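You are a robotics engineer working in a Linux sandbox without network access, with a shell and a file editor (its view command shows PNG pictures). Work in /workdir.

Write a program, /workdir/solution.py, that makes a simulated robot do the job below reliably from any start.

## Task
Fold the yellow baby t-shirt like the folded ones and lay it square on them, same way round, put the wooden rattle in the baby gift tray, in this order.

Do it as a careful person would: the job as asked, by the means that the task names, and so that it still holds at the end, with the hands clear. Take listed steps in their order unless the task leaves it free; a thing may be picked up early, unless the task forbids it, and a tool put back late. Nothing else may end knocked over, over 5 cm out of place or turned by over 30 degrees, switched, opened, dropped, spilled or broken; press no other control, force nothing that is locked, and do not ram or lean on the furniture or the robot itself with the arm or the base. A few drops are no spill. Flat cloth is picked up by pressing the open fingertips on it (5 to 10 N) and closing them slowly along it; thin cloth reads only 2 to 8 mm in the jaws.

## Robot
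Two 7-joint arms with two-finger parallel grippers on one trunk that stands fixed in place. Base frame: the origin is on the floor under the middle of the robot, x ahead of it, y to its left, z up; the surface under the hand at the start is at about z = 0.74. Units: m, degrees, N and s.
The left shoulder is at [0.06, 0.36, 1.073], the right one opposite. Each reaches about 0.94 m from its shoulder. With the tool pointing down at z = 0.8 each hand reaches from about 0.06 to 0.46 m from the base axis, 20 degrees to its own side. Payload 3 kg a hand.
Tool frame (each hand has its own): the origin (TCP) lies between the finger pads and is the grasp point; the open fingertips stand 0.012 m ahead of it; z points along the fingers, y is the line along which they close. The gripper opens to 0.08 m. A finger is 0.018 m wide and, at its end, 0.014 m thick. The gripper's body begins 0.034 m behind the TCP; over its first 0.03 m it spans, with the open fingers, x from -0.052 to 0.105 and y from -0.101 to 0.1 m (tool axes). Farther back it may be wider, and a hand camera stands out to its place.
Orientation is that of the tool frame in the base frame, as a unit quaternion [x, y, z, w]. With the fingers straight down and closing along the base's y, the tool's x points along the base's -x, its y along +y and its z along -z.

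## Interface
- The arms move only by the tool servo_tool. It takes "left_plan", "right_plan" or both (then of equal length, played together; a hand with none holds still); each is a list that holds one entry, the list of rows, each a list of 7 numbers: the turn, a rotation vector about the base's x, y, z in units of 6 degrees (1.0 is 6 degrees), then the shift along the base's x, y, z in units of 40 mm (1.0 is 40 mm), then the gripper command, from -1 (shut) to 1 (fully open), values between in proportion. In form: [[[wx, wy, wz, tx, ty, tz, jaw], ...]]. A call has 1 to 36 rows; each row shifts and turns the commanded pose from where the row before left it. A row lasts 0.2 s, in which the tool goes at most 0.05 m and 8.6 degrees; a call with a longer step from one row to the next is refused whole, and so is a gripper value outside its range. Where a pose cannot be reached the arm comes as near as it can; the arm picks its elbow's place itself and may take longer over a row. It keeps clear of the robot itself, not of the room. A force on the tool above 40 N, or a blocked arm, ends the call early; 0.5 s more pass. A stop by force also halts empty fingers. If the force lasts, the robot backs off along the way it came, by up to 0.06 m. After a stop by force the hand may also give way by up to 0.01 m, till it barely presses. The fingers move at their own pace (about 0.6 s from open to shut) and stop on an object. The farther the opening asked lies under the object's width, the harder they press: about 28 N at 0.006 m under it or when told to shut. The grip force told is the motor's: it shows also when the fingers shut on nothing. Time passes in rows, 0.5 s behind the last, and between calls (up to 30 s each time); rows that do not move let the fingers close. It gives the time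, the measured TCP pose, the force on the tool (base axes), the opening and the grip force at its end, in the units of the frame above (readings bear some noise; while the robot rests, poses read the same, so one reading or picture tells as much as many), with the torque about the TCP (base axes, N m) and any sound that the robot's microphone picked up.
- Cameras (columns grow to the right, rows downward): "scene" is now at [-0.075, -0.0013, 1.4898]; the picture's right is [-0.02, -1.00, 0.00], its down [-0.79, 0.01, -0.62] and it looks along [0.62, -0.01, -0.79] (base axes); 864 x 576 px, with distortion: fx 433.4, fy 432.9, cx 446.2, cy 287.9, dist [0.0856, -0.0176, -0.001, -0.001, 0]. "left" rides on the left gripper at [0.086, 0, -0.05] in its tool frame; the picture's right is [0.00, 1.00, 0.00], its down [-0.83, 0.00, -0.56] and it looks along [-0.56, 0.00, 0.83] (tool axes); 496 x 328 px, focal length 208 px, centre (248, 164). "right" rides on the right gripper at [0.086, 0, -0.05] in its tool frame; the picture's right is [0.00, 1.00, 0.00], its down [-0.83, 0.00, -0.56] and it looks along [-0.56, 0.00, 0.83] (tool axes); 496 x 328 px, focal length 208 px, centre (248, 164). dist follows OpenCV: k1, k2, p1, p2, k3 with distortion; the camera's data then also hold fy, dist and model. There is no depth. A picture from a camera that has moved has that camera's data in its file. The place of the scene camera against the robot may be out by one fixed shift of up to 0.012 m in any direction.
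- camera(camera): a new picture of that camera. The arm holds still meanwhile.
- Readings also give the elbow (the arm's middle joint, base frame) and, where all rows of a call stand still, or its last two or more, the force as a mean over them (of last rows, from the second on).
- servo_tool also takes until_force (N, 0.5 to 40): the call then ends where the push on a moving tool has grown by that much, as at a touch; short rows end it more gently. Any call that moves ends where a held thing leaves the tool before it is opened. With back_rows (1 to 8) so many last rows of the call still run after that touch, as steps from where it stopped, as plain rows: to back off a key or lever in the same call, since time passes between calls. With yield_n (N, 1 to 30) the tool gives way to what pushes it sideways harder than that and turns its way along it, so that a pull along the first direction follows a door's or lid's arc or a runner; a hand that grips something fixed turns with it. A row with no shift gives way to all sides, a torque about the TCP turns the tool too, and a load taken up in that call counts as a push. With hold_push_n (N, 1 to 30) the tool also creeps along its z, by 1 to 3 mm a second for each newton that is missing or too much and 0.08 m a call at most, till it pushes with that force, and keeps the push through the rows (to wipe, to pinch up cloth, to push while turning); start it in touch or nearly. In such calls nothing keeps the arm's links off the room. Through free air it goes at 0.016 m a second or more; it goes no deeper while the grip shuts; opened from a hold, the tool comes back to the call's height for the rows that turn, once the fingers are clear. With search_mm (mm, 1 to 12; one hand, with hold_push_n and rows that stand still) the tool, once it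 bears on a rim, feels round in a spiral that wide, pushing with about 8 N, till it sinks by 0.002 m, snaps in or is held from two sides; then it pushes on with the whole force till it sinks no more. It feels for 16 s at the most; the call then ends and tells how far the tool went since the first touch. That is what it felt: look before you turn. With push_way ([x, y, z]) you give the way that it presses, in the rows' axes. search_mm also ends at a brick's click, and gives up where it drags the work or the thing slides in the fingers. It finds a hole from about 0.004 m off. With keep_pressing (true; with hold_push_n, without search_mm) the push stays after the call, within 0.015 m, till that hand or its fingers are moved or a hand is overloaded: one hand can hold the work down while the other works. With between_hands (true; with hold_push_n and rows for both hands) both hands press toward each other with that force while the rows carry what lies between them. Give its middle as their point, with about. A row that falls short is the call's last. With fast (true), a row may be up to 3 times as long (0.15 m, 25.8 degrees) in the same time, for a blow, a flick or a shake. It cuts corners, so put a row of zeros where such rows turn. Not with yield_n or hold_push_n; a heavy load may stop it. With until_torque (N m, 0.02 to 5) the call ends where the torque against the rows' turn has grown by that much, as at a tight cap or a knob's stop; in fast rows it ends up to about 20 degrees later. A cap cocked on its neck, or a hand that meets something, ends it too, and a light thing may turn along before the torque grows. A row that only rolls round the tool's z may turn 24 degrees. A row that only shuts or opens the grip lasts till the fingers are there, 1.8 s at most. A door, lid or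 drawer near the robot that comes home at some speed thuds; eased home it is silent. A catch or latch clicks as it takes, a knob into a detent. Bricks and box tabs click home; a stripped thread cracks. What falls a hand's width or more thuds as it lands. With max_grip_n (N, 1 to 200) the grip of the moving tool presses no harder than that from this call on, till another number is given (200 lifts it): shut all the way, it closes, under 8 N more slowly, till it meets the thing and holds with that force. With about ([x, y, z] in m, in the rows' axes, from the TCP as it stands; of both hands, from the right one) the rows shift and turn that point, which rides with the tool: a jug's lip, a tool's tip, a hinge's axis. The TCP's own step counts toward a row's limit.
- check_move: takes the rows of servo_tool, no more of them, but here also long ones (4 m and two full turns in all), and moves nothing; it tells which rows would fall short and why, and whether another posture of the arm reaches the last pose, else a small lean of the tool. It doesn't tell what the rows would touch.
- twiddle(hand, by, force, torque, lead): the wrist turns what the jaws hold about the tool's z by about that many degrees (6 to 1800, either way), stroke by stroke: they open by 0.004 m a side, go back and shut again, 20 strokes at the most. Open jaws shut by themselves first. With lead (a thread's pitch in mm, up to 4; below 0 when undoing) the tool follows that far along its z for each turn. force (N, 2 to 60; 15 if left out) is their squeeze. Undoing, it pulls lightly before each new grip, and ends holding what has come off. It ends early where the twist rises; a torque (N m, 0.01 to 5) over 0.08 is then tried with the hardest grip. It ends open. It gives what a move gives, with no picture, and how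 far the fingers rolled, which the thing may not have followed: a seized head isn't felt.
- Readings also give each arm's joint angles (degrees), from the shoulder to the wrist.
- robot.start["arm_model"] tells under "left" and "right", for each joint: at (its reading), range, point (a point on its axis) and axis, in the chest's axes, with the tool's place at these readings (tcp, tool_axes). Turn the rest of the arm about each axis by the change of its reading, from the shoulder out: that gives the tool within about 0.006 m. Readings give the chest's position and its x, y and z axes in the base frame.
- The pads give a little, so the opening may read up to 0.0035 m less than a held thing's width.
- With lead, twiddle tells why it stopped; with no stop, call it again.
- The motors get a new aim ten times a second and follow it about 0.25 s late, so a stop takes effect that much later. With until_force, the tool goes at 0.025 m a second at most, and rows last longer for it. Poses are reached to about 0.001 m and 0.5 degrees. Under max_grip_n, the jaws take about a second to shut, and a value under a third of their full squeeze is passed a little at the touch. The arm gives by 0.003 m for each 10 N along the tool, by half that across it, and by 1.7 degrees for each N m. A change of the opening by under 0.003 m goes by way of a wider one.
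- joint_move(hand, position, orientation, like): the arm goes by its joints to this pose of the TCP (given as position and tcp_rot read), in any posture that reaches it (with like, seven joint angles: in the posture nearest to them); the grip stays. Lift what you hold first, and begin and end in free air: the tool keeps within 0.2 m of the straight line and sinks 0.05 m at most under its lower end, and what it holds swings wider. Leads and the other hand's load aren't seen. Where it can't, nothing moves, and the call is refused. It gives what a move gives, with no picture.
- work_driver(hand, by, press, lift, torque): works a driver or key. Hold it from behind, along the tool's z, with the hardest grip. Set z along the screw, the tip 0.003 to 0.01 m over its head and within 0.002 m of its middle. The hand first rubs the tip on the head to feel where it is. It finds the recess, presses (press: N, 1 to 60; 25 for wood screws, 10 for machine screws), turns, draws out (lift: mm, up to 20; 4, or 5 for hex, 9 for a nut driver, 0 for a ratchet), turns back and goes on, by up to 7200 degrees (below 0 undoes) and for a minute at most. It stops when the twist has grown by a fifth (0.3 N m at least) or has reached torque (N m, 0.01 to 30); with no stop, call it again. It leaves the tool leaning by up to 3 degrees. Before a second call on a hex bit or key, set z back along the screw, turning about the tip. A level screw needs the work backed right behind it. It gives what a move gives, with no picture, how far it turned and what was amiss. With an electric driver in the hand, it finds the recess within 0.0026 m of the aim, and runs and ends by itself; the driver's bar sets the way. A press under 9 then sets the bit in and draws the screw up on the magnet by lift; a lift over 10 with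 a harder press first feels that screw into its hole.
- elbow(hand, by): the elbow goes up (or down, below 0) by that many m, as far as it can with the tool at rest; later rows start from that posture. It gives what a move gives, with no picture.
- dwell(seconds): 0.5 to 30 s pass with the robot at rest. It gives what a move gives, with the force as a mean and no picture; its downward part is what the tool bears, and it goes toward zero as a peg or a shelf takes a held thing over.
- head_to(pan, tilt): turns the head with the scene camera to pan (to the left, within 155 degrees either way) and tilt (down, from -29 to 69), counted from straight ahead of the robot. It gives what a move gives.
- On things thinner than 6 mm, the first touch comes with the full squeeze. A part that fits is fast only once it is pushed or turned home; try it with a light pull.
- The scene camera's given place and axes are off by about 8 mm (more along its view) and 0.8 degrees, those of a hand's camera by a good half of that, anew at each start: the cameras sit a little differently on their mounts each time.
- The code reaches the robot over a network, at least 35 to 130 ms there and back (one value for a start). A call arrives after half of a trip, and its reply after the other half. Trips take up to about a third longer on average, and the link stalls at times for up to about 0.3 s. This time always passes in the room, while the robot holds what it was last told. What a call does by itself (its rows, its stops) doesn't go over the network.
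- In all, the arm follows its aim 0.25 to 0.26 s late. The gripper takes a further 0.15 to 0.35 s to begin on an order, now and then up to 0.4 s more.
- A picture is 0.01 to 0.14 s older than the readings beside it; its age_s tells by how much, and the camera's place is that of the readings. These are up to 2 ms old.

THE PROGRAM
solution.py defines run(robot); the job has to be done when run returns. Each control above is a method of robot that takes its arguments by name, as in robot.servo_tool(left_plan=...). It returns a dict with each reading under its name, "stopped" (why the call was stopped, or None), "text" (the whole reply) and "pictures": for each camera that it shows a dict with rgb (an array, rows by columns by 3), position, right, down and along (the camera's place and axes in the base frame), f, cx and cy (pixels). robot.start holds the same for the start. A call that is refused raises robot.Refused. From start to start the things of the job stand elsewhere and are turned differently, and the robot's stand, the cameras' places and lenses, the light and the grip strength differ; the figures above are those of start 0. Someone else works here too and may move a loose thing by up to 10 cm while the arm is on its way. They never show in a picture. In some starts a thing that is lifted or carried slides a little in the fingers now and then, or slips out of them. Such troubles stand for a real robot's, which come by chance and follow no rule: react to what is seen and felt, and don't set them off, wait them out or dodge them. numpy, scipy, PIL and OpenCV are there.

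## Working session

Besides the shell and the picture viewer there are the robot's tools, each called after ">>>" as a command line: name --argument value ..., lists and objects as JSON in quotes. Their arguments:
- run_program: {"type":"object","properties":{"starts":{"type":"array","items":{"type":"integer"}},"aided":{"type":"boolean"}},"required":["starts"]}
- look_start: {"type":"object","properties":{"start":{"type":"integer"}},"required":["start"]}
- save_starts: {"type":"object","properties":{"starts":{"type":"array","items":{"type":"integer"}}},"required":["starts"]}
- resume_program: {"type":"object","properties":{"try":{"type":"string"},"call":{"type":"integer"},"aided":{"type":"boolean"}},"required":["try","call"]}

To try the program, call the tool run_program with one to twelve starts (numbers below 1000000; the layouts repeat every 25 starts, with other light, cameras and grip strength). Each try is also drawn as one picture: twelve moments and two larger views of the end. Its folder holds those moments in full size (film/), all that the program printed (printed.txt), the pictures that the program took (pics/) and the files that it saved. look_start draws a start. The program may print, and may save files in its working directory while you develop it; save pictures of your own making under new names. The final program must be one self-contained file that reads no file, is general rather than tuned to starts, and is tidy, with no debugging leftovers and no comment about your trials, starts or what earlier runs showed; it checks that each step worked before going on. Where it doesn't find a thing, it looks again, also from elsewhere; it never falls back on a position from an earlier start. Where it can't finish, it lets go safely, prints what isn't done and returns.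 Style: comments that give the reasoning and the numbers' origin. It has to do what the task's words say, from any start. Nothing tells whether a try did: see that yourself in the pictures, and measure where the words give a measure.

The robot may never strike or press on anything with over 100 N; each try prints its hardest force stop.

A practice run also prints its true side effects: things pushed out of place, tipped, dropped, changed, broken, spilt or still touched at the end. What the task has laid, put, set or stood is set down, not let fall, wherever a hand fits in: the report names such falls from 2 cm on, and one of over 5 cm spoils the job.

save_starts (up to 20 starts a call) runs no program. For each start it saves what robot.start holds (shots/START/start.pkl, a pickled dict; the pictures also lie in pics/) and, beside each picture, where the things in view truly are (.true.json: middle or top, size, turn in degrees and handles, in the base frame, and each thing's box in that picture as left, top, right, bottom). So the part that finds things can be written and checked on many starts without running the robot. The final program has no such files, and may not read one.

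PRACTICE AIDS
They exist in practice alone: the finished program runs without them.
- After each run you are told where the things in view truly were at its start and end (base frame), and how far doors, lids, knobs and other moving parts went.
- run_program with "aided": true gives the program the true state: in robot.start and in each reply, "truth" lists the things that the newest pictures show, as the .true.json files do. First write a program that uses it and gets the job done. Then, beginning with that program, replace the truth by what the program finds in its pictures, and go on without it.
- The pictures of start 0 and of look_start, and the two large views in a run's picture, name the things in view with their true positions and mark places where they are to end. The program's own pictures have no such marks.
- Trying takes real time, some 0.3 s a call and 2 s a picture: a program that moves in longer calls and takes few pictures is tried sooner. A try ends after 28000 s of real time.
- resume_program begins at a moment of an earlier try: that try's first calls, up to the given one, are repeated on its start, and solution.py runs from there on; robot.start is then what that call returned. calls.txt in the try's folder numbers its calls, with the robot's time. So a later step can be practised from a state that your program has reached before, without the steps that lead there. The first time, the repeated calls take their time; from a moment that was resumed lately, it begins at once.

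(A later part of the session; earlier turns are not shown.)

```bash
cd /workdir && cat src/a_head.py src/b_see.py
```

```text
"""Fold the yellow t-shirt, lay it on the folded ones, then put the rattle in the tray.

The shirt is spread by the two corners that stick out farthest, taken by its hem and laid
face down. Its sides are folded in by the sleeves, its hem is brought up to the collar, and
the packet is carried by its fold and laid on the stack, which turns it front up.
Units are m, degrees and N, in the base frame unless said otherwise.
"""
from collections import namedtuple
from contextlib import suppress
from functools import partial

import cv2
import numpy as np
from scipy import ndimage
from scipy.optimize import least_squares
from scipy.spatial import cKDTree
from scipy.spatial.transform import Rotation

# ---- The robot, from its description.
HANDS = ("left", "right")
SIDE = {"left": 1, "right": -1}
OTHER = {"left": "right", "right": "left"}
SHOULDER = {hand: np.array([0.06, 0.36 * SIDE[hand], 1.073]) for hand in HANDS}
TABLE = 0.74
PARKED = {hand: np.array([0.45, 0.5 * SIDE[hand], TABLE + 0.3]) for hand in HANDS}
CAMERA_AT = np.array([0.086, 0.0, -0.05])   # hand camera in the tool frame
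CAMERA_TILT = 34.0                          # its view against the fingers
OPEN, SHUT = 0.08, 0.0
MAX_ROWS = 36
TRIES = 4
# From arm_model: the wrist's centre lies 0.207 behind the TCP and 0.088 to the side, and upper
# arm and forearm add up to 0.72, of which 0.69 can be used without stretching the elbow.
WRIST_BACK, WRIST_SIDE, ARM_REACH = 0.207, 0.088, 0.69

# ---- The things, measured from above. A shirt's own frame has u running from the collar to
# the hem and v to the left of that; each outline is given as its left half.
SHIRT_LENGTH, SHIRT_HALF_WIDTH = 0.34, 0.127
SLEEVE_TIP, SLEEVE_HEEL, ARMPIT = (0.083, 0.2), (0.148, 0.165), (0.14, SHIRT_HALF_WIDTH)
FOLD_AT = 0.073         # the side folds: half the width that the folded ones have at their fold
PACKET_LENGTH = 0.165   # half the shirt, less what the bend takes up
HEM = [(SHIRT_LENGTH, SHIRT_HALF_WIDTH), (SHIRT_LENGTH, -SHIRT_HALF_WIDTH)]
SHOULDER_SEAM = np.array([(0.04, 0.1), (0.055, 0.13), (0.1, 0.13), (0.1, 0.1)])     # where a sleeve is set in
COLLAR = [(0.014, 0.0), (0.011, 0.03), (0.0, 0.045)]
OPEN_HALF = COLLAR + [(0.037, 0.107), SLEEVE_TIP, SLEEVE_HEEL, ARMPIT, (SHIRT_LENGTH, SHIRT_HALF_WIDTH)]
FOLDED_HALF = COLLAR + [(0.015, FOLD_AT), (SHIRT_LENGTH, FOLD_AT)]
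PACKET_HALF = [(0.0, FOLD_AT), (PACKET_LENGTH, FOLD_AT)]
# The stack's frame lies in its middle, with u towards the collar.
STACK_HALF = [(0.078, 0.0), (0.086, 0.043), (0.068, 0.076), (0.045, 0.081), (-0.07, 0.071), (-0.086, 0.055)]
STACK_LENGTH, STACK_WIDTH, STACK_HEIGHT = 0.178, 0.163, 0.045
TRAY_LENGTH, TRAY_WIDTH, TRAY_HEIGHT, TRAY_FLOOR = 0.34, 0.215, 0.022, 0.005
BALL_RADIUS, HANDLE_RADIUS, HANDLE_END = 0.02, 0.0085, 0.085    # the last from the ball's middle
GRIP_AT = 0.036     # from the ball's middle; a finger there just misses the ball


class Trouble(Exception):
    """A step has not worked; the caller may look again and repeat it."""


# ------------------------------------------------------------------------------ geometry

def unit(vector):
    return vector / (np.linalg.norm(vector, axis=-1, keepdims=True) + 1e-12)


def heading(vector):
    return float(np.degrees(np.arctan2(vector[1], vector[0])))


def wrap(angle, middle=0.0, period=360.0):
    return (angle - middle + period / 2) % period - period / 2 + middle


class Frame:
    """A place and a direction on the table."""

    def __init__(self, origin, angle):
        self.origin, self.angle = np.array(origin[:2], float), float(angle)
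        c, s = np.cos(np.radians(angle)), np.sin(np.radians(angle))
        self.axes = np.array([[c, s], [-s, c]])

    def world(self, points):
        return np.asarray(points, float) @ self.axes + self.origin

    def local(self, points):
        return (np.asarray(points, float)[..., :2] - self.origin) @ self.axes.T

    def at(self, u, v, height):
        return np.append(self.world([u, v]), TABLE + height)

    def shifted(self, u, v=0.0, turn=0.0):
        return Frame(self.world([u, v]), self.angle + turn)


def whole(left, right=None):
    """Joins two half outlines to a polygon."""
    return np.array(left + [(u, -v) for u, v in reversed(right or left)])


# The shirt's outline after each step of the job.
OPEN_SHAPE, ONE_SIDE_IN, STRIP = whole(OPEN_HALF), whole(OPEN_HALF, FOLDED_HALF), whole(FOLDED_HALF)
PACKET, STACKED = whole(PACKET_HALF), whole(STACK_HALF)


def box(u0, u1, v0, v1):
    return np.array([(u0, v0), (u0, v1), (u1, v1), (u1, v0)])


def along(corners, closed=True, spacing=0.002):
    """Evenly spaced points on a polygon or an open line."""
    corners = np.asarray(corners, float)
    if closed:
        corners = np.vstack([corners, corners[:1]])
    run = np.append(0, np.cumsum(np.linalg.norm(np.diff(corners, axis=0), axis=1)))
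    at = np.arange(0, run[-1], spacing)
    return np.column_stack([np.interp(at, run, corners[:, k]) for k in (0, 1)])


def fit_outline(model, outline, frame, finest=0.004):
    """Moves the model's points onto the outline, in the end heeding only those that lie within about
    finest of it. Gives the frame and the share that fits."""
    tree = cKDTree(outline)
    for tolerance in np.geomspace(0.03, finest, 30):
        gap, index = tree.query(frame.world(model))
        weight = 1 / (1 + (gap / tolerance) ** 2) ** 2
        middle, target = np.average(model, 0, weight), np.average(outline[index], 0, weight)
        moment = ((model - middle) * weight[:, None]).T @ (outline[index] - target)
        angle = heading([np.trace(moment), moment[0, 1] - moment[1, 0]])
        frame = Frame(target, angle).shifted(*-middle)
    return frame, float(np.mean(tree.query(frame.world(model))[0] < 0.008))


def pointing(yaw=0.0, pitch=0.0, roll=0.0):
    """Fingers down. At yaw 0 they close along y with the camera on the robot's side; pitch
    swings their tips away from the camera's side, roll to the left of that."""
    return Rotation.from_euler("ZYX", [yaw, -pitch, roll], degrees=True) * Rotation.from_quat([0, 1, 0, 0])


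def nearest_hand(place):
    return min(HANDS, key=lambda hand: np.linalg.norm(place - SHOULDER[hand][:2]))


def overreach(hand, position, rotation):
    """By how much the wrist would lie beyond the arm's reach."""
    axis = rotation.apply([0, 0, 1])
    flange = position - WRIST_BACK * axis - SHOULDER[hand]
    depth = flange @ axis
    return np.hypot(depth, np.linalg.norm(flange - depth * axis) - WRIST_SIDE) - ARM_REACH


def tilted(rotation, way, angle):
    """Swings the fingertips towards a level direction."""
    return Rotation.from_rotvec(angle * unit(np.array([way[1], -way[0], 0.0])), degrees=True) * rotation


def lean_to_reach(hand, position, rotation):
    """Leans the tool away from its shoulder as far as the reach asks."""
    for lean in range(31):
        leant = tilted(rotation, position - SHOULDER[hand], lean)
        if overreach(hand, position, leant) <= 0:
            break
    return leant


# -------------------------------------------------------------------------------- seeing

class Picture:
    """A picture with its camera's pose; mount is a small turn and shift in the camera's axes."""

    def __init__(self, data, mount=np.zeros(6)):
        self.data = data
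        axes = np.column_stack([data["right"], data["down"], data["along"]])
        self.axes = axes @ Rotation.from_rotvec(mount[:3]).as_matrix()
        self.position = np.asarray(data["position"]) + axes @ mount[3:]

    def pixels(self, points):
        seen = (points - self.position) @ self.axes
        depth = np.maximum(seen[..., 2], 1e-3)
        x, y = seen[..., 0] / depth, seen[..., 1] / depth
        if self.data.get("dist") is not None:
            k1, k2, p1, p2, k3 = self.data["dist"]
            r2 = np.minimum(x * x + y * y, 3.0)     # the polynomial only holds inside the picture
            gain = 1 + r2 * (k1 + r2 * (k2 + r2 * k3))
            x, y = (x * gain + 2 * p1 * x * y + p2 * (r2 + 2 * x * x),
                    y * gain + 2 * p2 * x * y + p1 * (r2 + 2 * y * y))
        return self.data["cx"] + self.data["f"] * x, self.data["cy"] + self.data.get("fy", self.data["f"]) * y

    def hits(self, rays, z):
        """Where rays, given in the camera's axes, meet the level z."""
        rays = rays @ self.axes.T
        return (self.position + rays * ((z - self.position[2]) / rays[:, 2:]))[:, :2]


class Map:
    """A picture redrawn as a plan of the level that lies `height` over the table.

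    Rows run along x and columns along y. Colours are logarithms of ratios to the table's own
    colour in the same picture, which takes out the light and the camera's cast.
    """

    def __init__(self, picture, height, middle, half, cell=0.001, wood=None):
        self.picture, self.height, self.cell = picture, height, cell
        half = np.broadcast_to(half, 2)
        self.corner = np.asarray(middle[:2]) - half
        self.points = self.world(np.moveaxis(np.indices((2 * half / cell).astype(int)), 0, -1))
        rgb, self.valid = self.sample(self.points, TABLE + height)
        if wood is None:        # most of what lies in reach before the robot is bare table
            colours, seen = self.sample(np.moveaxis(np.mgrid[0.38:0.95:0.01, -0.5:0.4:0.01], 0, -1), TABLE)
            if seen.sum() < 100:
                raise Trouble("the table is not in the picture")
            # The shirt may fill half the view, but it is over 1.4 times as bright.
            wood = np.median(colours[seen & (colours[..., 1] < 1.3 * np.percentile(colours[seen, 1], 25))], axis=0)
        self.wood = wood
        red, green, blue = np.moveaxis(np.log((rgb + 4) / (wood + 4)), -1, 0)
        self.redness, self.yellowness, self.brightness = (
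            np.where(self.valid, layer, 0).astype(np.float32) for layer in (red - green, green - blue, green))

    def sample(self, points, z):
        x, y = self.picture.pixels(np.dstack([points, np.full(points.shape[:2], z)]))
        image = np.asarray(self.picture.data["rgb"], np.float32)
        valid = (x >= 0) & (x <= image.shape[1] - 1) & (y >= 0) & (y <= image.shape[0] - 1)
        return cv2.remap(image, x.astype(np.float32), y.astype(np.float32), cv2.INTER_LINEAR), valid

    def world(self, cells):
        return self.corner + np.asarray(cells) * self.cell

    def read(self, layer, points):
        cells = np.moveaxis((np.asarray(points) - self.corner) / self.cell, -1, 0)
        return ndimage.map_coordinates(np.asarray(layer, np.float32), cells, order=1)

    def blur(self, layer, size):
        return cv2.GaussianBlur(layer, (0, 0), size / self.cell)

    def morph(self, mask, operation, size):
        kernel = cv2.getStructuringElement(cv2.MORPH_ELLIPSE, (2 * round(size / self.cell / 2) + 1,) * 2)
        return cv2.morphologyEx(mask.astype(np.uint8), operation, kernel) > 0

    def fill(self, polygon):
        cells = np.round((polygon - self.corner) / self.cell)[:, ::-1].astype(np.int32)
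        return cv2.fillPoly(np.zeros(self.valid.shape, np.uint8), [cells], 1) > 0

    def area(self, mask):
        return mask.sum() * self.cell ** 2

    def largest(self, mask, weight=None):
        labels, count = ndimage.label(mask)
        if not count:
            return mask
        sizes = ndimage.sum(mask if weight is None else weight, labels, range(1, count + 1))
        return ndimage.binary_fill_holes(labels == 1 + np.argmax(sizes))

    def patches(self, mask, least, most):
        labels, count = ndimage.label(ndimage.binary_fill_holes(mask))
        return [labels == label for label in range(1, count + 1) if least < self.area(labels == label) < most]

    def outline(self, mask):
        contours, _ = cv2.findContours(mask.astype(np.uint8), cv2.RETR_EXTERNAL, cv2.CHAIN_APPROX_NONE)
        points = self.world(max(contours, key=len)[:, 0, ::-1])
        return along(ndimage.gaussian_filter1d(points, 1.5, axis=0, mode="wrap"), spacing=0.001)

    def hidden(self):
        """What a hand's camera does not show: its open fingers fill the picture's lower corners."""
        x, y = self.picture.pixels(np.dstack([self.points, np.full(self.valid.shape, TABLE + self.height)]))
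        return ~self.valid | (y > 220) & (np.abs(x - self.picture.data["cx"]) > 68)

    def yellow(self):
        """The shirt is 0.32 yellower than the table, no redder and much brighter; pale wood
        is at most 0.2 yellower, and redder."""
        yellowness, redness = self.blur(self.yellowness, 0.001), self.blur(self.redness, 0.002)
        mask = (yellowness - 1.5 * np.maximum(redness, 0) > 0.18) & (redness > -0.17) & (self.brightness > -0.6)
        mask = self.morph(self.morph(mask, cv2.MORPH_OPEN, 0.004), cv2.MORPH_CLOSE, 0.006)
        return self.largest(mask, (yellowness > 0.25) & (self.brightness > 0))

    def green(self):
        """The top folded shirt is 0.28 less red than the table and, unlike leaves, brighter."""
        return (self.blur(self.redness, 0.0015) < -0.16) & (self.brightness > -0.15) & (np.abs(self.yellowness) < 0.2)


class Cloth:
    """The yellow shirt as a map shows it."""

    def __init__(self, plan, mask=None):
        self.plan, self.mask = plan, plan.yellow() if mask is None else mask
        self.area = plan.area(self.mask)
        if self.area < 0.008:       # even in a heap it covers three times as much
            raise Trouble("the yellow shirt is not in view")
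        self.points = plan.points[self.mask]
        self.outline = plan.outline(self.mask)
        self.middle = (self.outline.min(0) + self.outline.max(0)) / 2

    def covers(self, polygon):
        inside = self.plan.fill(polygon)
        return self.mask[inside].sum() / max(inside.sum(), 1)

    def fit(self, shape, frame):
        """The frame, near the given one, in which the shape fits the cloth best."""
        model = along(shape)
        middle = frame.local(self.points.mean(0))
        guesses = [frame] + [frame.shifted(*middle, turn).shifted(*-model.mean(0)) for turn in (-15, 0, 15)]
        finest = 0.004 if shape[:, 1].max() > SHIRT_HALF_WIDTH else 0.02    # seams are exact, folds are not
        return max((fit_outline(model, self.outline, guess, finest) for guess in guesses), key=lambda fit: fit[1])[0]

    def matches(self, shape, frame):
        """Whether the cloth fills the shape, with no more than a corner's tip (6 square cm) lying
        over a finger's width outside it. Two cuffs turned over cost the open shirt 0.07 of its area, and a
        fold that lies a finger's width too deep costs the folded one 0.12."""
        polygon = frame.world(shape)
        beyond = self.mask & ~self.plan.morph(self.plan.fill(polygon), cv2.MORPH_DILATE, 2 * 0.018)
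        return self.covers(polygon) > (0.91 if shape is OPEN_SHAPE else 0.78) and self.plan.area(beyond) < 0.0006

    def still_lies(self, picture, place):
        """Whether a close picture shows the cloth round a place where it was. Thick folds seen aslant
        shift by up to 0.015, and the dark fingers hide a part."""
        plan = Map(picture, self.plan.height, place, 0.07, 0.002, self.plan.wood)
        was, now = self.plan.read(self.mask, plan.points) > 0.5, plan.yellow()
        sure = plan.morph(was, cv2.MORPH_ERODE, 0.016) | plan.morph(~was, cv2.MORPH_ERODE, 0.03)
        sure &= plan.valid & (plan.brightness > -0.6)
        return plan.area(sure & (was != now)) < 0.0008

    def edge(self, frame, width=0.016):
        """How far the cloth runs on along the frame's u, in a lane as wide as a finger."""
        steps = np.arange(0, 0.4, 0.001)
        lanes = np.stack(np.meshgrid(steps, np.linspace(-width / 2, width / 2, 9)), -1)
        return float(np.median(steps[np.argmax(self.plan.read(self.mask, frame.world(lanes)) < 0.5, axis=1)]))

    def flower(self):
        """The middle of the white print on the front (0.06 across), or None."""
        inner = self.plan.morph(self.mask, cv2.MORPH_ERODE, 0.008)
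        white = self.plan.largest(inner & (self.plan.blur(self.plan.yellowness, 0.002) < 0)
                                  & (self.plan.brightness > np.median(self.plan.brightness[self.mask])))
        return self.plan.points[white].mean(0) if self.plan.area(white) > 0.0008 else None


def fit_mount(pictures):
    """Finds how a hand camera sits on its mount, from pictures taken at one spot with the hand
    turned: only the true mount puts each detail at the same place in all of them."""
    first = Picture(pictures[0])
    level = TABLE + 0.015       # details lie between the table and the top of the things on it
    plans = [Map(Picture(data), level - TABLE, first.position + [0.08, 0, 0], (0.2, 0.3), 0.002) for data in pictures]
    greys = [np.clip(128 + 200 * (plan.blur(plan.brightness, 0.002) - plan.blur(plan.brightness, 0.02)), 0, 255)
             .astype(np.uint8) for plan in plans]
    pairs = []
    for other in range(1, len(plans)):
        both = plans[0].morph(plans[0].valid & plans[other].valid, cv2.MORPH_ERODE, 0.06)
        start = cv2.goodFeaturesToTrack(greys[0], 200, 0.02, 6, mask=both.astype(np.uint8), blockSize=7)
        if start is None:
            continue
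        end, found, _ = cv2.calcOpticalFlowPyrLK(greys[0], greys[other], start, None, winSize=(17, 17), maxLevel=2)
        back, _, _ = cv2.calcOpticalFlowPyrLK(greys[other], greys[0], end, None, winSize=(17, 17), maxLevel=2)
        good = ((found > 0) & (np.linalg.norm(back - start, axis=2) < 0.3)
                & (np.linalg.norm(end - start, axis=2) < 10))[:, 0]
        pairs.append([(pictures[k], (np.column_stack([plans[k].world(cells[good, 0, ::-1]), np.full(good.sum(), level)])
                                     - plans[k].picture.position) @ plans[k].picture.axes)
                      for k, cells in ((0, start), (other, end))])
    spread = np.array([0.008] * 3 + [0.004] * 3)    # the mounts' stated error, in rad and m

    def misfit(scaled):
        gaps = [Picture(a, scaled * spread).hits(rays_a, level) - Picture(b, scaled * spread).hits(rays_b, level)
                for (a, rays_a), (b, rays_b) in pairs]
        return np.concatenate([gap.ravel() / 0.001 for gap in gaps] + [scaled])

    rough = least_squares(misfit, np.zeros(6), loss="soft_l1").x
    return least_squares(misfit, rough, loss="cauchy").x * spread


def find_stack(plan):
    """The frame of the top folded shirt."""
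    green, model, fits = plan.green(), along(STACKED), []
    for mask in plan.patches(plan.morph(green, cv2.MORPH_OPEN, 0.012), *np.multiply((0.6, 1.25), STACK_LENGTH * STACK_WIDTH)):
        middle, outline = plan.points[mask].mean(0), plan.outline(mask)
        # Its print sits off the middle, away from the collar.
        white = plan.largest(plan.morph(mask, cv2.MORPH_ERODE, 0.02) & ~green, plan.brightness)
        angles = [heading(middle - plan.points[white].mean(0))] if plan.area(white) > 0.0005 else range(0, 360, 30)
        fits += [fit_outline(model, outline, Frame(middle, angle)) for angle in angles]
    frame, share = max(fits, key=lambda fit: fit[1], default=(None, 0))
    if share < 0.6:
        raise Trouble("the folded shirts are not in view")
    return frame


def find_tray(plan, stack):
    """The frame of the tray round the stack: its rim shows as a thin bright line."""
    ridge = np.clip(plan.blur(plan.brightness, 0.0015) - plan.blur(plan.brightness, 0.006), -0.15, 0.15)
    u, v = TRAY_LENGTH / 2 - 0.003, TRAY_WIDTH / 2 - 0.003      # the middle of the rim
    rim = along(box(-u, u, -v, v), spacing=0.008)
    shifts = np.mgrid[-0.08:0.0801:0.002, -0.026:0.0261:0.002].reshape(2, -1).T
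    fits = []
    for turn in np.arange(-8, 8.1, 1.0):
        frame = stack.shifted(0, 0, turn)
        scores = plan.read(ridge, frame.world(rim + shifts[:, None])).mean(1)
        fits.append((scores.max(), frame.shifted(*shifts[scores.argmax()])))
    score, frame = max(fits, key=lambda fit: fit[0])
    if score < 0.03:
        raise Trouble("the tray is not in view")
    return frame


def find_rattle(plan):
    """The rattle's frame: the ball's middle, with u along the handle. The band round the ball
    is 0.26 redder and 0.29 less yellow than the table; roses are bluer, red paint is darker."""
    redness, yellowness = plan.blur(plan.redness, 0.0015), plan.blur(plan.yellowness, 0.0015)
    pink = ((redness > 0.08) & (redness < 0.45) & (redness - yellowness > 0.25) & (redness + yellowness > -0.2)
            & (yellowness < -0.05) & (plan.brightness > -0.35))
    wood = np.clip(plan.brightness + 2 * plan.redness + np.maximum(plan.yellowness, 0), -0.3, 0.9)
    grid = np.mgrid[-0.032:0.098:0.002, -0.031:0.032:0.002].reshape(2, -1).T
    depth = np.minimum(np.linalg.norm(grid, axis=1) - BALL_RADIUS - 0.002, np.hypot(
        grid[:, 0] - np.clip(grid[:, 0], 0, HANDLE_END - HANDLE_RADIUS), grid[:, 1]) - HANDLE_RADIUS)
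    grid, depth = grid[depth < 0.008], depth[depth < 0.008]
    parts = [np.where(depth < 0, 1 / np.sum(part & (depth < 0)), -1 / np.sum(part & (depth >= 0))) * part
             for part in (grid[:, 0] < 0.028, grid[:, 0] >= 0.028)]

    def contrasts(frame):
        # The handle slopes down to the table, so the map shows its end nearer to the camera.
        points, eye = frame.world(grid), plan.picture.position
        sunk = (BALL_RADIUS - HANDLE_RADIUS) * np.maximum(grid[:, :1], 0) / HANDLE_END
        return np.array(parts) @ plan.read(wood, points + (eye[:2] - points) * sunk / (eye[2] - TABLE))

    fits = []
    for band in plan.patches(plan.morph(pink, cv2.MORPH_CLOSE, 0.008), 0.00008, 0.0015):    # about 0.04 by 0.012
        frame = max((Frame(plan.points[band].mean(0), angle) for angle in range(0, 360, 5)),
                    key=lambda f: contrasts(f).sum())
        for step in (0.004, 0.004, 0.002, 0.002, 0.002, 0.001, 0.001, 0.001):
            frame = max((frame.shifted(u * step, v * step, turn * step * 1000) for u in (-1, 0, 1)
                         for v in (-1, 0, 1) for turn in (-1, 0, 1)), key=lambda f: contrasts(f).sum())
        fits.append((contrasts(frame).min(), frame))
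    score, frame = max(fits, key=lambda fit: fit[0], default=(0, None))
    if score < 0.15:
        raise Trouble("the rattle is not in view")
    return frame


Corner = namedtuple("Corner", "origin angle inward")


def can_pinch(hand, place):
    """In reach with a lean of up to 20 degrees, and not right under the robot's chest."""
    return place[0] > 0.28 and overreach(hand, np.append(place, TABLE), pointing()) < 0.075


def sharp_corners(cloth):
    """The outline's corners as (index, frame with u along the bisector into the cloth, bend)."""
    outline = cloth.outline
    ahead, behind = (unit(np.roll(outline, shift, 0) - outline) for shift in (-14, 14))
    inward = unit(ahead + behind)
    bend = 180 - np.degrees(np.arccos(np.clip(np.sum(ahead * behind, 1), -1, 1)))
    bend *= cloth.plan.read(cloth.mask, outline + 0.006 * inward) > 0.5
    return [(k, Frame(outline[k], heading(inward[k])), bend[k])
            for k in np.flatnonzero((bend == ndimage.maximum_filter1d(bend, 31, mode="wrap")) & (bend > 20))]


def far_corners(cloth):
    """Pairs of sharp corners of a heap, those far apart first. Each corner has the spot to pinch,
    the yaw that closes the fingers along its straighter edge, and the heading into the cloth."""
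    outline = cloth.outline
    corners = []
    for k, tip, bend in sharp_corners(cloth):
        edges = []
        for way in (1, -1):
            run = outline[(k + way * np.arange(5, 50)) % len(outline)]
            _, spread, axes = np.linalg.svd(run - run.mean(0), full_matrices=False)
            yaw = wrap(heading(axes[0]) + 90, 0, 180)
            edges.append((spread[1] / spread[0] + abs(yaw) / 900, yaw))     # of equals, the lesser turn
        corners.append((Corner(tip.world([0.018, 0]), min(edges)[1], tip.angle), min(bend, 75)))
    # Two upright hands need 0.16 between them, and the arms must not cross.
    pairs = [(np.linalg.norm(a.origin - b.origin) + 0.0008 * (bend_a + bend_b), a, b)
             for a, bend_a in corners for b, bend_b in corners
             if a.origin[1] > b.origin[1] + 0.05 and np.linalg.norm(a.origin - b.origin) > 0.16
             and can_pinch("left", a.origin) and can_pinch("right", b.origin)]
    return [{"left": a, "right": b} for _, a, b in sorted(pairs, key=lambda pair: -pair[0])]


def find_hem(cloth):
    """The shirt's frame as its hem gives it, or None: a straight edge of the body's width
    between two square corners. A sleeve and a shoulder can mimic up to 0.85 of that."""
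    u, v = SHIRT_LENGTH, SHIRT_HALF_WIDTH
    model = along([(u - 0.08, v), (u, v), (u, -v), (u - 0.08, -v)], closed=False, spacing=0.004)
    fits = []
    for angle in range(0, 360, 20):
        frame = Frame(cloth.points.mean(0), angle)
        frame, share = fit_outline(model, cloth.outline, frame.shifted(cloth.edge(frame, 0.1) - u))
        beside = max(cloth.covers(frame.world(box(u - 0.06, u, side * (v + 0.015), side * (v + 0.04)))) for side in (1, -1))
        if cloth.covers(frame.world(box(u - 0.08, u, -v, v))) > 0.85 and beside < 0.3:
            fits.append((share, frame))
    share, frame = max(fits, key=lambda fit: fit[0], default=(0, None))
    return frame if share > 0.86 else None


def find_sleeve(cloth, frame, side):
    """A sleeve's frame (the middle of its cuff, u pointing out of it), and whether it lies open.
    Over 0.95 of an open sleeve's outline fits, and at most 0.85 of one that is folded over."""
    model = along(np.array(OPEN_HALF[len(COLLAR):-1] + [(0.22, SHIRT_HALF_WIDTH)]) * (1, side), closed=False)
    own, share = fit_outline(model, cloth.outline, frame)
    cuff = np.subtract(SLEEVE_HEEL, SLEEVE_TIP)
    is_open = share > 0.91
    return (own if is_open else frame).shifted(*(SLEEVE_TIP + cuff / 2) * (1, side), side * (90 + heading(cuff))), is_open


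def choose_bench(plan, cloth, tray):
    """Where to lay the shirt out, collar towards the robot: on bare table, with room for the
    hands beside the sleeves, and with the hem in reach of both arms. A second frame, beside it
    if need be, has room for the shirt spread the other way round."""
    yellowness, redness, brightness = (plan.blur(layer, 0.006) for layer in (plan.yellowness, plan.redness, plan.brightness))
    # The floor is 0.24 less yellow than the table; the table's near edge runs across the view.
    floor = np.median(yellowness[:, np.abs(plan.points[0, :, 1]) < 0.25], axis=1) < -0.1
    near_edge = plan.points[floor & (plan.points[:, 0, 0] < cloth.middle[0]), 0, 0].max(initial=plan.corner[0]) + 0.015
    things = (np.abs(yellowness) > 0.16) | (np.abs(redness) > 0.14) | (np.abs(brightness - plan.blur(brightness, 0.03)) > 0.3)
    things &= ~plan.morph(cloth.mask, cv2.MORPH_DILATE, 0.05) & (plan.points[..., 0] > near_edge + 0.1)
    things |= plan.fill(tray.world(box(-TRAY_LENGTH / 2, TRAY_LENGTH / 2, -TRAY_WIDTH / 2, TRAY_WIDTH / 2)))
    distance = np.float32((ndimage.distance_transform_edt(~things) - ndimage.distance_transform_edt(things)) * plan.cell)
    outline = along(OPEN_SHAPE, spacing=0.01)
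    footprint = np.vstack([outline, outline * (1, 0.6), outline * (1, 0.2)])

    def room(frame, points):
        return plan.read(distance, frame.world(points)).min()

    def cost(frame):
        stretch = max(overreach(hand, frame.at(SHIRT_LENGTH, side * (FOLD_AT - 0.006), 0.015),
                                pointing(frame.angle - 90 * side, 15)) for hand, side in SIDE.items())
        # Nearer than 0.29 to a shoulder's axis, the elbow cannot bend far enough.
        cramp = 0.29 - min(np.linalg.norm(frame.origin - SHOULDER[hand][:2]) for hand in HANDS)
        lacks = (2 * (0.03 - room(frame, footprint)),
                 -room(frame, [(0.17, 0.265), (0.17, -0.265)]),     # the grippers' outer ends at the cuffs
                 2 * (near_edge + 0.025 - frame.origin[0]), stretch + 0.01, 2 * cramp)
        likes = (frame.angle / 1200, (frame.origin[0] - 0.36) / 8, frame.origin[1] / 40)    # straight before the robot
        return np.sum(np.maximum(lacks, 0) ** 2) + np.sum(np.square(likes))

    best = min((Frame((x, y), 0) for x in np.arange(0.26, 0.46, 0.04) for y in np.arange(-0.4, 0.41, 0.02)), key=cost)
    for step in (0.02, 0.01, 0.01, 0.01, 0.005, 0.005):
        best = min((best.shifted(u * step, v * step, turn * step * 300) for u in (-1, 0, 1)
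                    for v in (-1, 0, 1) for turn in (-1, 0, 1)), key=cost)
    if room(best, footprint) < 0:
        raise Trouble("there is no room on the table to fold the shirt")
    fingers = along(box(0.27, 0.33, -0.235, 0.235), spacing=0.01)     # where they set the stretched sleeves down
    shift = max(np.arange(-0.08, 0.081, 0.005), key=lambda v: min(room(best.shifted(0, v), fingers), 0.015) - abs(v) / 10)
    return best, best.shifted(0, shift)
```

```bash
cd /workdir && cat src/c_move.py src/z_dev.py
```

```text
# -------------------------------------------------------------------------------- moving

# What is left out stays as it is. step is the way a row (0.2 s) goes at most, rows their least number.
Goal = namedtuple("Goal", "position rotation opening step rows", defaults=(None, None, None, 0.04, 1))


class Arms:
    """Moves the hands along legs, each a dict of Goals by hand, and keeps the latest readings."""

    def __init__(self, robot):
        self.robot, self.reading = robot, robot.start
        self.opening = dict.fromkeys(HANDS, OPEN)

    def call(self, control, **arguments):
        try:
            reply = getattr(self.robot, control)(**arguments)
        except self.robot.Refused as refusal:
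            raise Trouble(f"{control} was refused: {refusal}") from None
        if "left_position" in reply:
            self.reading = reply
        return reply

    def position(self, hand):
        return np.array(self.reading[hand + "_position"])

    def rotation(self, hand):
        return Rotation.from_quat(self.reading[hand + "_tcp_rot"])

    def width(self, hand):
        return self.reading[hand + "_grip_width"]

    def holds(self, hand):
        """Empty jaws read 0, and a single layer of cloth over 0.001."""
        return self.opening[hand] == SHUT and self.width(hand) > 0.0008

    def move(self, *legs, **options):
        """Goes through the legs; tells whether an asked-for touch has ended the move."""
        hands = [hand for hand in HANDS if any(hand in leg for leg in legs)]
        now = {hand: Goal(self.position(hand), self.rotation(hand), self.opening[hand]) for hand in hands}
        rows = {hand: [] for hand in hands}
        for leg in legs:
            changes, count = {}, 1
            for hand in hands:
                last, asked = now[hand], leg.get(hand, Goal())
                goal = Goal(*(old if new is None else new for old, new in zip(last, asked)))
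                if asked.position is not None and asked.rotation is not None:
                    goal = goal._replace(rotation=lean_to_reach(hand, goal.position, goal.rotation))
                turn = (goal.rotation * last.rotation.inv()).as_rotvec(degrees=True)
                shift = goal.position - last.position
                count = max(count, goal.rows, np.linalg.norm(shift) / goal.step, np.linalg.norm(turn) / 7.5)
                now[hand], changes[hand] = goal, np.append(turn / 6, shift / 0.04)
            count = int(np.ceil(count))
            for hand in hands:
                rows[hand] += [(changes[hand] / count).tolist() + [2 * now[hand].opening / OPEN - 1]] * count
        for first in range(0, len(rows[hands[0]]), MAX_ROWS):
            held = [hand for hand in hands if self.holds(hand)]
            plans = {hand: rows[hand][first:first + MAX_ROWS] for hand in hands}
            reply = self.call("servo_tool", **{hand + "_plan": [plans[hand]] for hand in hands}, **options)
            for hand in hands:
                self.opening[hand] = (plans[hand][-1][6] + 1) * OPEN / 2
            if any(self.opening[hand] == SHUT and not self.holds(hand) for hand in held):
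                raise Trouble("a hand has lost its hold")
            if reply["stopped"] and "as was asked" in reply["stopped"]:
                return True
            if reply["stopped"]:
                raise Trouble(reply["stopped"])
        if "hold_push_n" not in options:
            for hand in hands:
                if np.linalg.norm(self.position(hand) - now[hand].position) > 0.02:
                    raise Trouble(f"the {hand} hand has not got to its goal")
        return False

    def lift(self, hands, height):
        """Straight up, for those that are lower."""
        leg = {hand: Goal(self.level(hand, height)) for hand in hands if self.position(hand)[2] < TABLE + height - 0.02}
        if leg:
            self.move(leg)

    def level(self, hand, height):
        """The point straight over or under the TCP."""
        return np.append(self.position(hand)[:2], TABLE + height)

    def swing_elbow(self, hand, outward=0):
        """Gives the upper arm's roll that angle and leaves the tool where it is. For free air."""
        model, now = self.robot.start["arm_model"][hand], self.reading[hand + "_joint angles"]

        def tool(angles):
            points = model["tcp"] + 0.2 * np.eye(4, 3)
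            for point, axis, turn in reversed(list(zip(model["point"], model["axis"], np.subtract(angles, model["at"])))):
                points = Rotation.from_rotvec(np.multiply(axis, turn), degrees=True).apply(points - point) + point
            return points.ravel()

        aim, upright = tool(now), [0, 0, 0, 125, 0, 55, np.clip(now[6], -150, 60)]
        posture = least_squares(lambda angles: np.append(tool(angles) - aim, 0.001 * (angles[2] - outward)),
                                upright, bounds=np.transpose(model["range"])).x
        self.call("joint_move", hand=hand, position=self.position(hand).tolist(),
                  orientation=self.rotation(hand).as_quat().tolist(), like=posture.tolist())

    def straighten(self, hand):
        """The elbow drifts round from move to move, which costs reach; this brings it back on top."""
        angles = self.reading[hand + "_joint angles"]
        if abs(angles[2]) > 45 or abs(angles[4]) > 70:
            with suppress(Trouble):
                self.swing_elbow(hand)

    def park(self, *hands):
        """Takes empty hands up and out to the side, out of the cameras' and each other's way."""
        away = [hand for hand in hands or HANDS if np.linalg.norm(self.position(hand) - PARKED[hand]) > 0.02]
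        if away:
            self.lift(away, 0.16)
            # They turn only once they are some way apart.
            self.move({hand: Goal((self.position(hand) * 2 + PARKED[hand]) / 3) for hand in away},
                      {hand: Goal(PARKED[hand], pointing(), OPEN) for hand in away})
        for hand in away:
            self.straighten(hand)

    def snap(self):
        """Cloth that has been squeezed may cling to a pad; shutting and opening the jaws once more frees it."""
        self.move(*({hand: Goal(opening=opening, rows=3) for hand in HANDS} for opening in (SHUT, OPEN)), max_grip_n=200)

    def let_go(self):
        """Sets down what is still held, opens the hands and takes them away, each as far as it goes."""
        held = [hand for hand in HANDS if self.holds(hand)]
        if held:
            with suppress(Trouble):
                self.move({hand: Goal(self.level(hand, 0.02), step=0.005) for hand in held}, until_force=3)
        with suppress(Trouble):
            self.move({hand: Goal(opening=np.clip(self.width(hand) + 0.014, 0.03, OPEN), rows=3) for hand in HANDS})
            self.lift(HANDS, 0.16)
            self.snap()
        for hand in HANDS:
            try:
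                self.park(hand)
            except Trouble:     # where rows get stuck, another posture may get away
                with suppress(Trouble):
                    self.call("joint_move", hand=hand, position=PARKED[hand].tolist(), orientation=pointing().as_quat().tolist())




# ======== development wrapper
import pickle, time, traceback, functools
np.set_printoptions(precision=3, suppress=True, linewidth=200)
_LOG = open('log.txt', 'w'); _PICS = []; _STK = []
def log(*a): print(*a, file=_LOG); _LOG.flush()
Frame.__repr__ = lambda s: 'F(%.3f,%.3f,%.1f)' % (*s.origin, s.angle)
_call = Arms.call; _N = [0]
def call(s, control, **k):
    r = _call(s, control, **k); _N[0] += 1
    for l in r['text'].split('\n'):
        if not l.startswith(('left_', 'right_', 'time', 'chest', 'head pan', 'taken', 'left joints', 'right joints', 'stops so far', 'stopped in')) and 'as was asked' not in l: log('  TXT', _N[0], l[:300])
    if control == 'camera':
        _PICS.append(dict(n=_N[0], cam=k['camera'], tag='/'.join(_STK), data=r['pictures'][k['camera']], truth=r.get('truth'), mount=_J[0].mounts[k['camera']]))
        for t in r.get('truth') or []:
            if 'own_corners' in t and k['camera'] != 'scene' and _J[0].bench and not {'open_up', 'see_stack', 'rattle', 'pinch', 'turn_in'} & set(_STK):
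                f = _J[0].stack if t['centre'][2] > 0.78 else _J[0].bench
                log('  true', _N[0], *['(%d,%d,%d)' % (*np.round(1000 * f.local(p)), round(1000 * (p[2] - TABLE))) for p in t['own_corners'] + [t['neck']]], 'top', round(t['top_z'] - TABLE, 3), t['lies_open'])
    elif 'left_position' in r:
        log('   .', _N[0], 't', r['time'], '/'.join(_STK[-2:]), *[f"| {h[0]} {np.array(r[h+'_position'])} F{r[h+'_wrist_force']} w{r[h+'_grip_width']} g{r[h+'_grasp_force']} q{np.round(r[h+'_joint angles']).astype(int).tolist()}" for h in HANDS if h + '_plan' in k])
    return r
Arms.call = call; _J = []
_init = Job.__init__
def init(s, robot): _init(s, robot); _J.append(s)
Job.__init__ = init
_tinit = Trouble.__init__
def tinit(s, *a): Exception.__init__(s, *a); log('TROUBLE', _N[0], '/'.join(_STK), *a)
Trouble.__init__ = tinit
def traced(name, f):
    def g(s, *a, **k):
        _STK.append(name)
        if name not in ('pinch', 'see_shirt', 'lies_open', 'see_stack'): log('>', _N[0], name, *[x for x in a if isinstance(x, (Frame, str))])
        try:
            r = f(s, *a, **k)
            if name == 'survey': log('  bench', s.bench, s.spread_bench, 'stack', s.stack, 'tray', s.tray)
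            if name == 'short_sleeves': log('  open', r, getattr(s, 'cover', ''))
            return r
        finally:
            _STK.pop()
            if name == 'pinch': log('  pinched', _N[0], *[(h[0], s.arms.position(h).round(4).tolist()[2], s.arms.width(h), s.arms.reading[h + '_grasp_force']) for h in a[1]])
    return g
for _n in 'survey pinch spread turn_over short_sleeves brush_out see_shirt see_stack fold_side turn_in fold_up carry rattle shake_out twist open_up'.split():
    if hasattr(Job, _n): setattr(Job, _n, traced(_n, getattr(Job, _n)))
_fs = find_sleeve
def find_sleeve(c, f, side):
    r = _fs(c, f, side)
    if not r[1]: log('  sleeve short', _N[0], side, '/'.join(_STK))
    return r
_run = run
def run(robot):
    t0 = time.time()
    try: _run(robot)
    except Exception: log(*traceback.format_exc().strip().split('\n')[-4:])
    finally:
        log('END', _N[0], 'real', round(time.time() - t0))
        for p in _PICS: p['data'] = dict(p['data'], rgb=cv2.imencode('.png', np.asarray(p['data']['rgb']))[1])
        pickle.dump(dict(pics=_PICS, job={k: (v.origin, v.angle) if isinstance(v, Frame) else v for k, v in vars(_J[0]).items() if k in ('mounts', 'stack', 'tray', 'bench')}), open('pics.pkl', 'wb'))

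_POS = {0: [0.5839, 0.2941, 1.0589, 0.5642, -0.2495, 0.9918, 0.4334, 0.4462, 0.2879], 1: [0.5522, 0.3072, 1.0206, 0.4974, -0.185, 1.0432, 0.384, 0.4462, 0.2879], 2: [0.4542, 0.4466, 1.0268, 0.6174, -0.0373, 1.0915, 0.3736, 0.4462, 0.2879], 3: [0.6252, 0.1977, 1.0019, 0.4644, -0.2481, 1.0612, 0.3731, 0.4462, 0.2879], 4: [0.5452, 0.2665, 0.9951, 0.5938, -0.2263, 1.0321, 0.4081, 0.4462, 0.2879], 5: [0.642, 0.2162, 1.0693, 0.539, -0.3383, 1.0701, 0.386, 0.4462, 0.2879], 6: [0.4783, 0.2045, 1.0335, 0.5759, -0.2809, 1.0718, 0.3839, 0.4462, 0.2879], 7: [0.6768, 0.1352, 1.0234, 0.5362, -0.3189, 1.093, 0.4386, 0.4462, 0.2879], 8: [0.5947, 0.3636, 1.0995, 0.6197, -0.1673, 1.0293, 0.3472, 0.4462, 0.2879], 9: [0.521, 0.2241, 1.0041, 0.4395, -0.2712, 1.01, 0.3931, 0.4462, 0.2879], 10: [0.6185, 0.2141, 1.0745, 0.5384, -0.2311, 1.078, 0.3242, 0.4462, 0.2879], 11: [0.6274, 0.2452, 0.9924, 0.5558, -0.3664, 1.0692, 0.3107, 0.4462, 0.2879], 12: [0.4707, 0.2654, 1.0227, 0.6238, -0.2906, 1.0101, 0.4086, 0.4462, 0.2879], 13: [0.557, 0.2825, 1.0813, 0.5416, -0.1903, 1.089, 0.416, 0.4462, 0.2879], 14: [0.59, 0.1693, 1.0405, 0.5239, -0.2635, 1.0433, 0.3864, 0.4462, 0.2879], 25: [0.5777, 0.3156, 1.0313, 0.5026, -0.2149, 1.0341, 0.4063, 0.4462, 0.2879], 26: [0.6359, 0.2856, 1.0627, 0.575, -0.2626, 1.0658, 0.3299, 0.4462, 0.2879], 27: [0.5678, 0.4037, 1.028, 0.4837, -0.0393, 1.0189, 0.3199, 0.4462, 0.2879], 28: [0.5893, 0.2264, 1.0386, 0.5132, -0.2337, 1.0776, 0.355, 0.4462, 0.2879], 29: [0.4861, 0.2392, 1.0784, 0.5242, -0.2191, 1.0897, 0.357, 0.4462, 0.2879], 30: [0.4725, 0.2076, 1.0875, 0.5404, -0.2694, 1.0088, 0.3733, 0.4462, 0.2879], 31: [0.5764, 0.1824, 1.0399, 0.579, -0.2671, 1.0784, 0.414, 0.4462, 0.2879], 32: [0.6748, 0.1476, 1.0387, 0.4785, -0.3723, 1.0045, 0.3537, 0.4462, 0.2879], 33: [0.5262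, 0.3629, 1.0248, 0.5363, -0.183, 1.0858, 0.3723, 0.4462, 0.2879], 34: [0.6341, 0.2895, 1.0547, 0.5166, -0.2272, 1.0102, 0.4382, 0.4462, 0.2879], 35: [0.5162, 0.1829, 1.0541, 0.4952, -0.2728, 1.0735, 0.4025, 0.4462, 0.2879], 36: [0.5368, 0.1149, 1.0709, 0.4577, -0.2362, 1.07, 0.3761, 0.4462, 0.2879], 37: [0.5079, 0.2991, 1.037, 0.6352, -0.1885, 1.0641, 0.3075, 0.4462, 0.2879], 38: [0.5963, 0.2512, 0.9932, 0.5865, -0.243, 1.0209, 0.3443, 0.4462, 0.2879], 39: [0.5357, 0.2663, 1.0002, 0.6269, -0.2392, 1.0241, 0.4356, 0.4462, 0.2879]}
def which_start(robot):
    c = robot.start['pictures']['scene']
    p = np.concatenate([robot.start['left_position'], robot.start['right_position'], [c['f'] / 1000, c['cx'] / 1000, c['cy'] / 1000]])
    return min(_POS, key=lambda n: np.abs(p - _POS[n]).sum())
```

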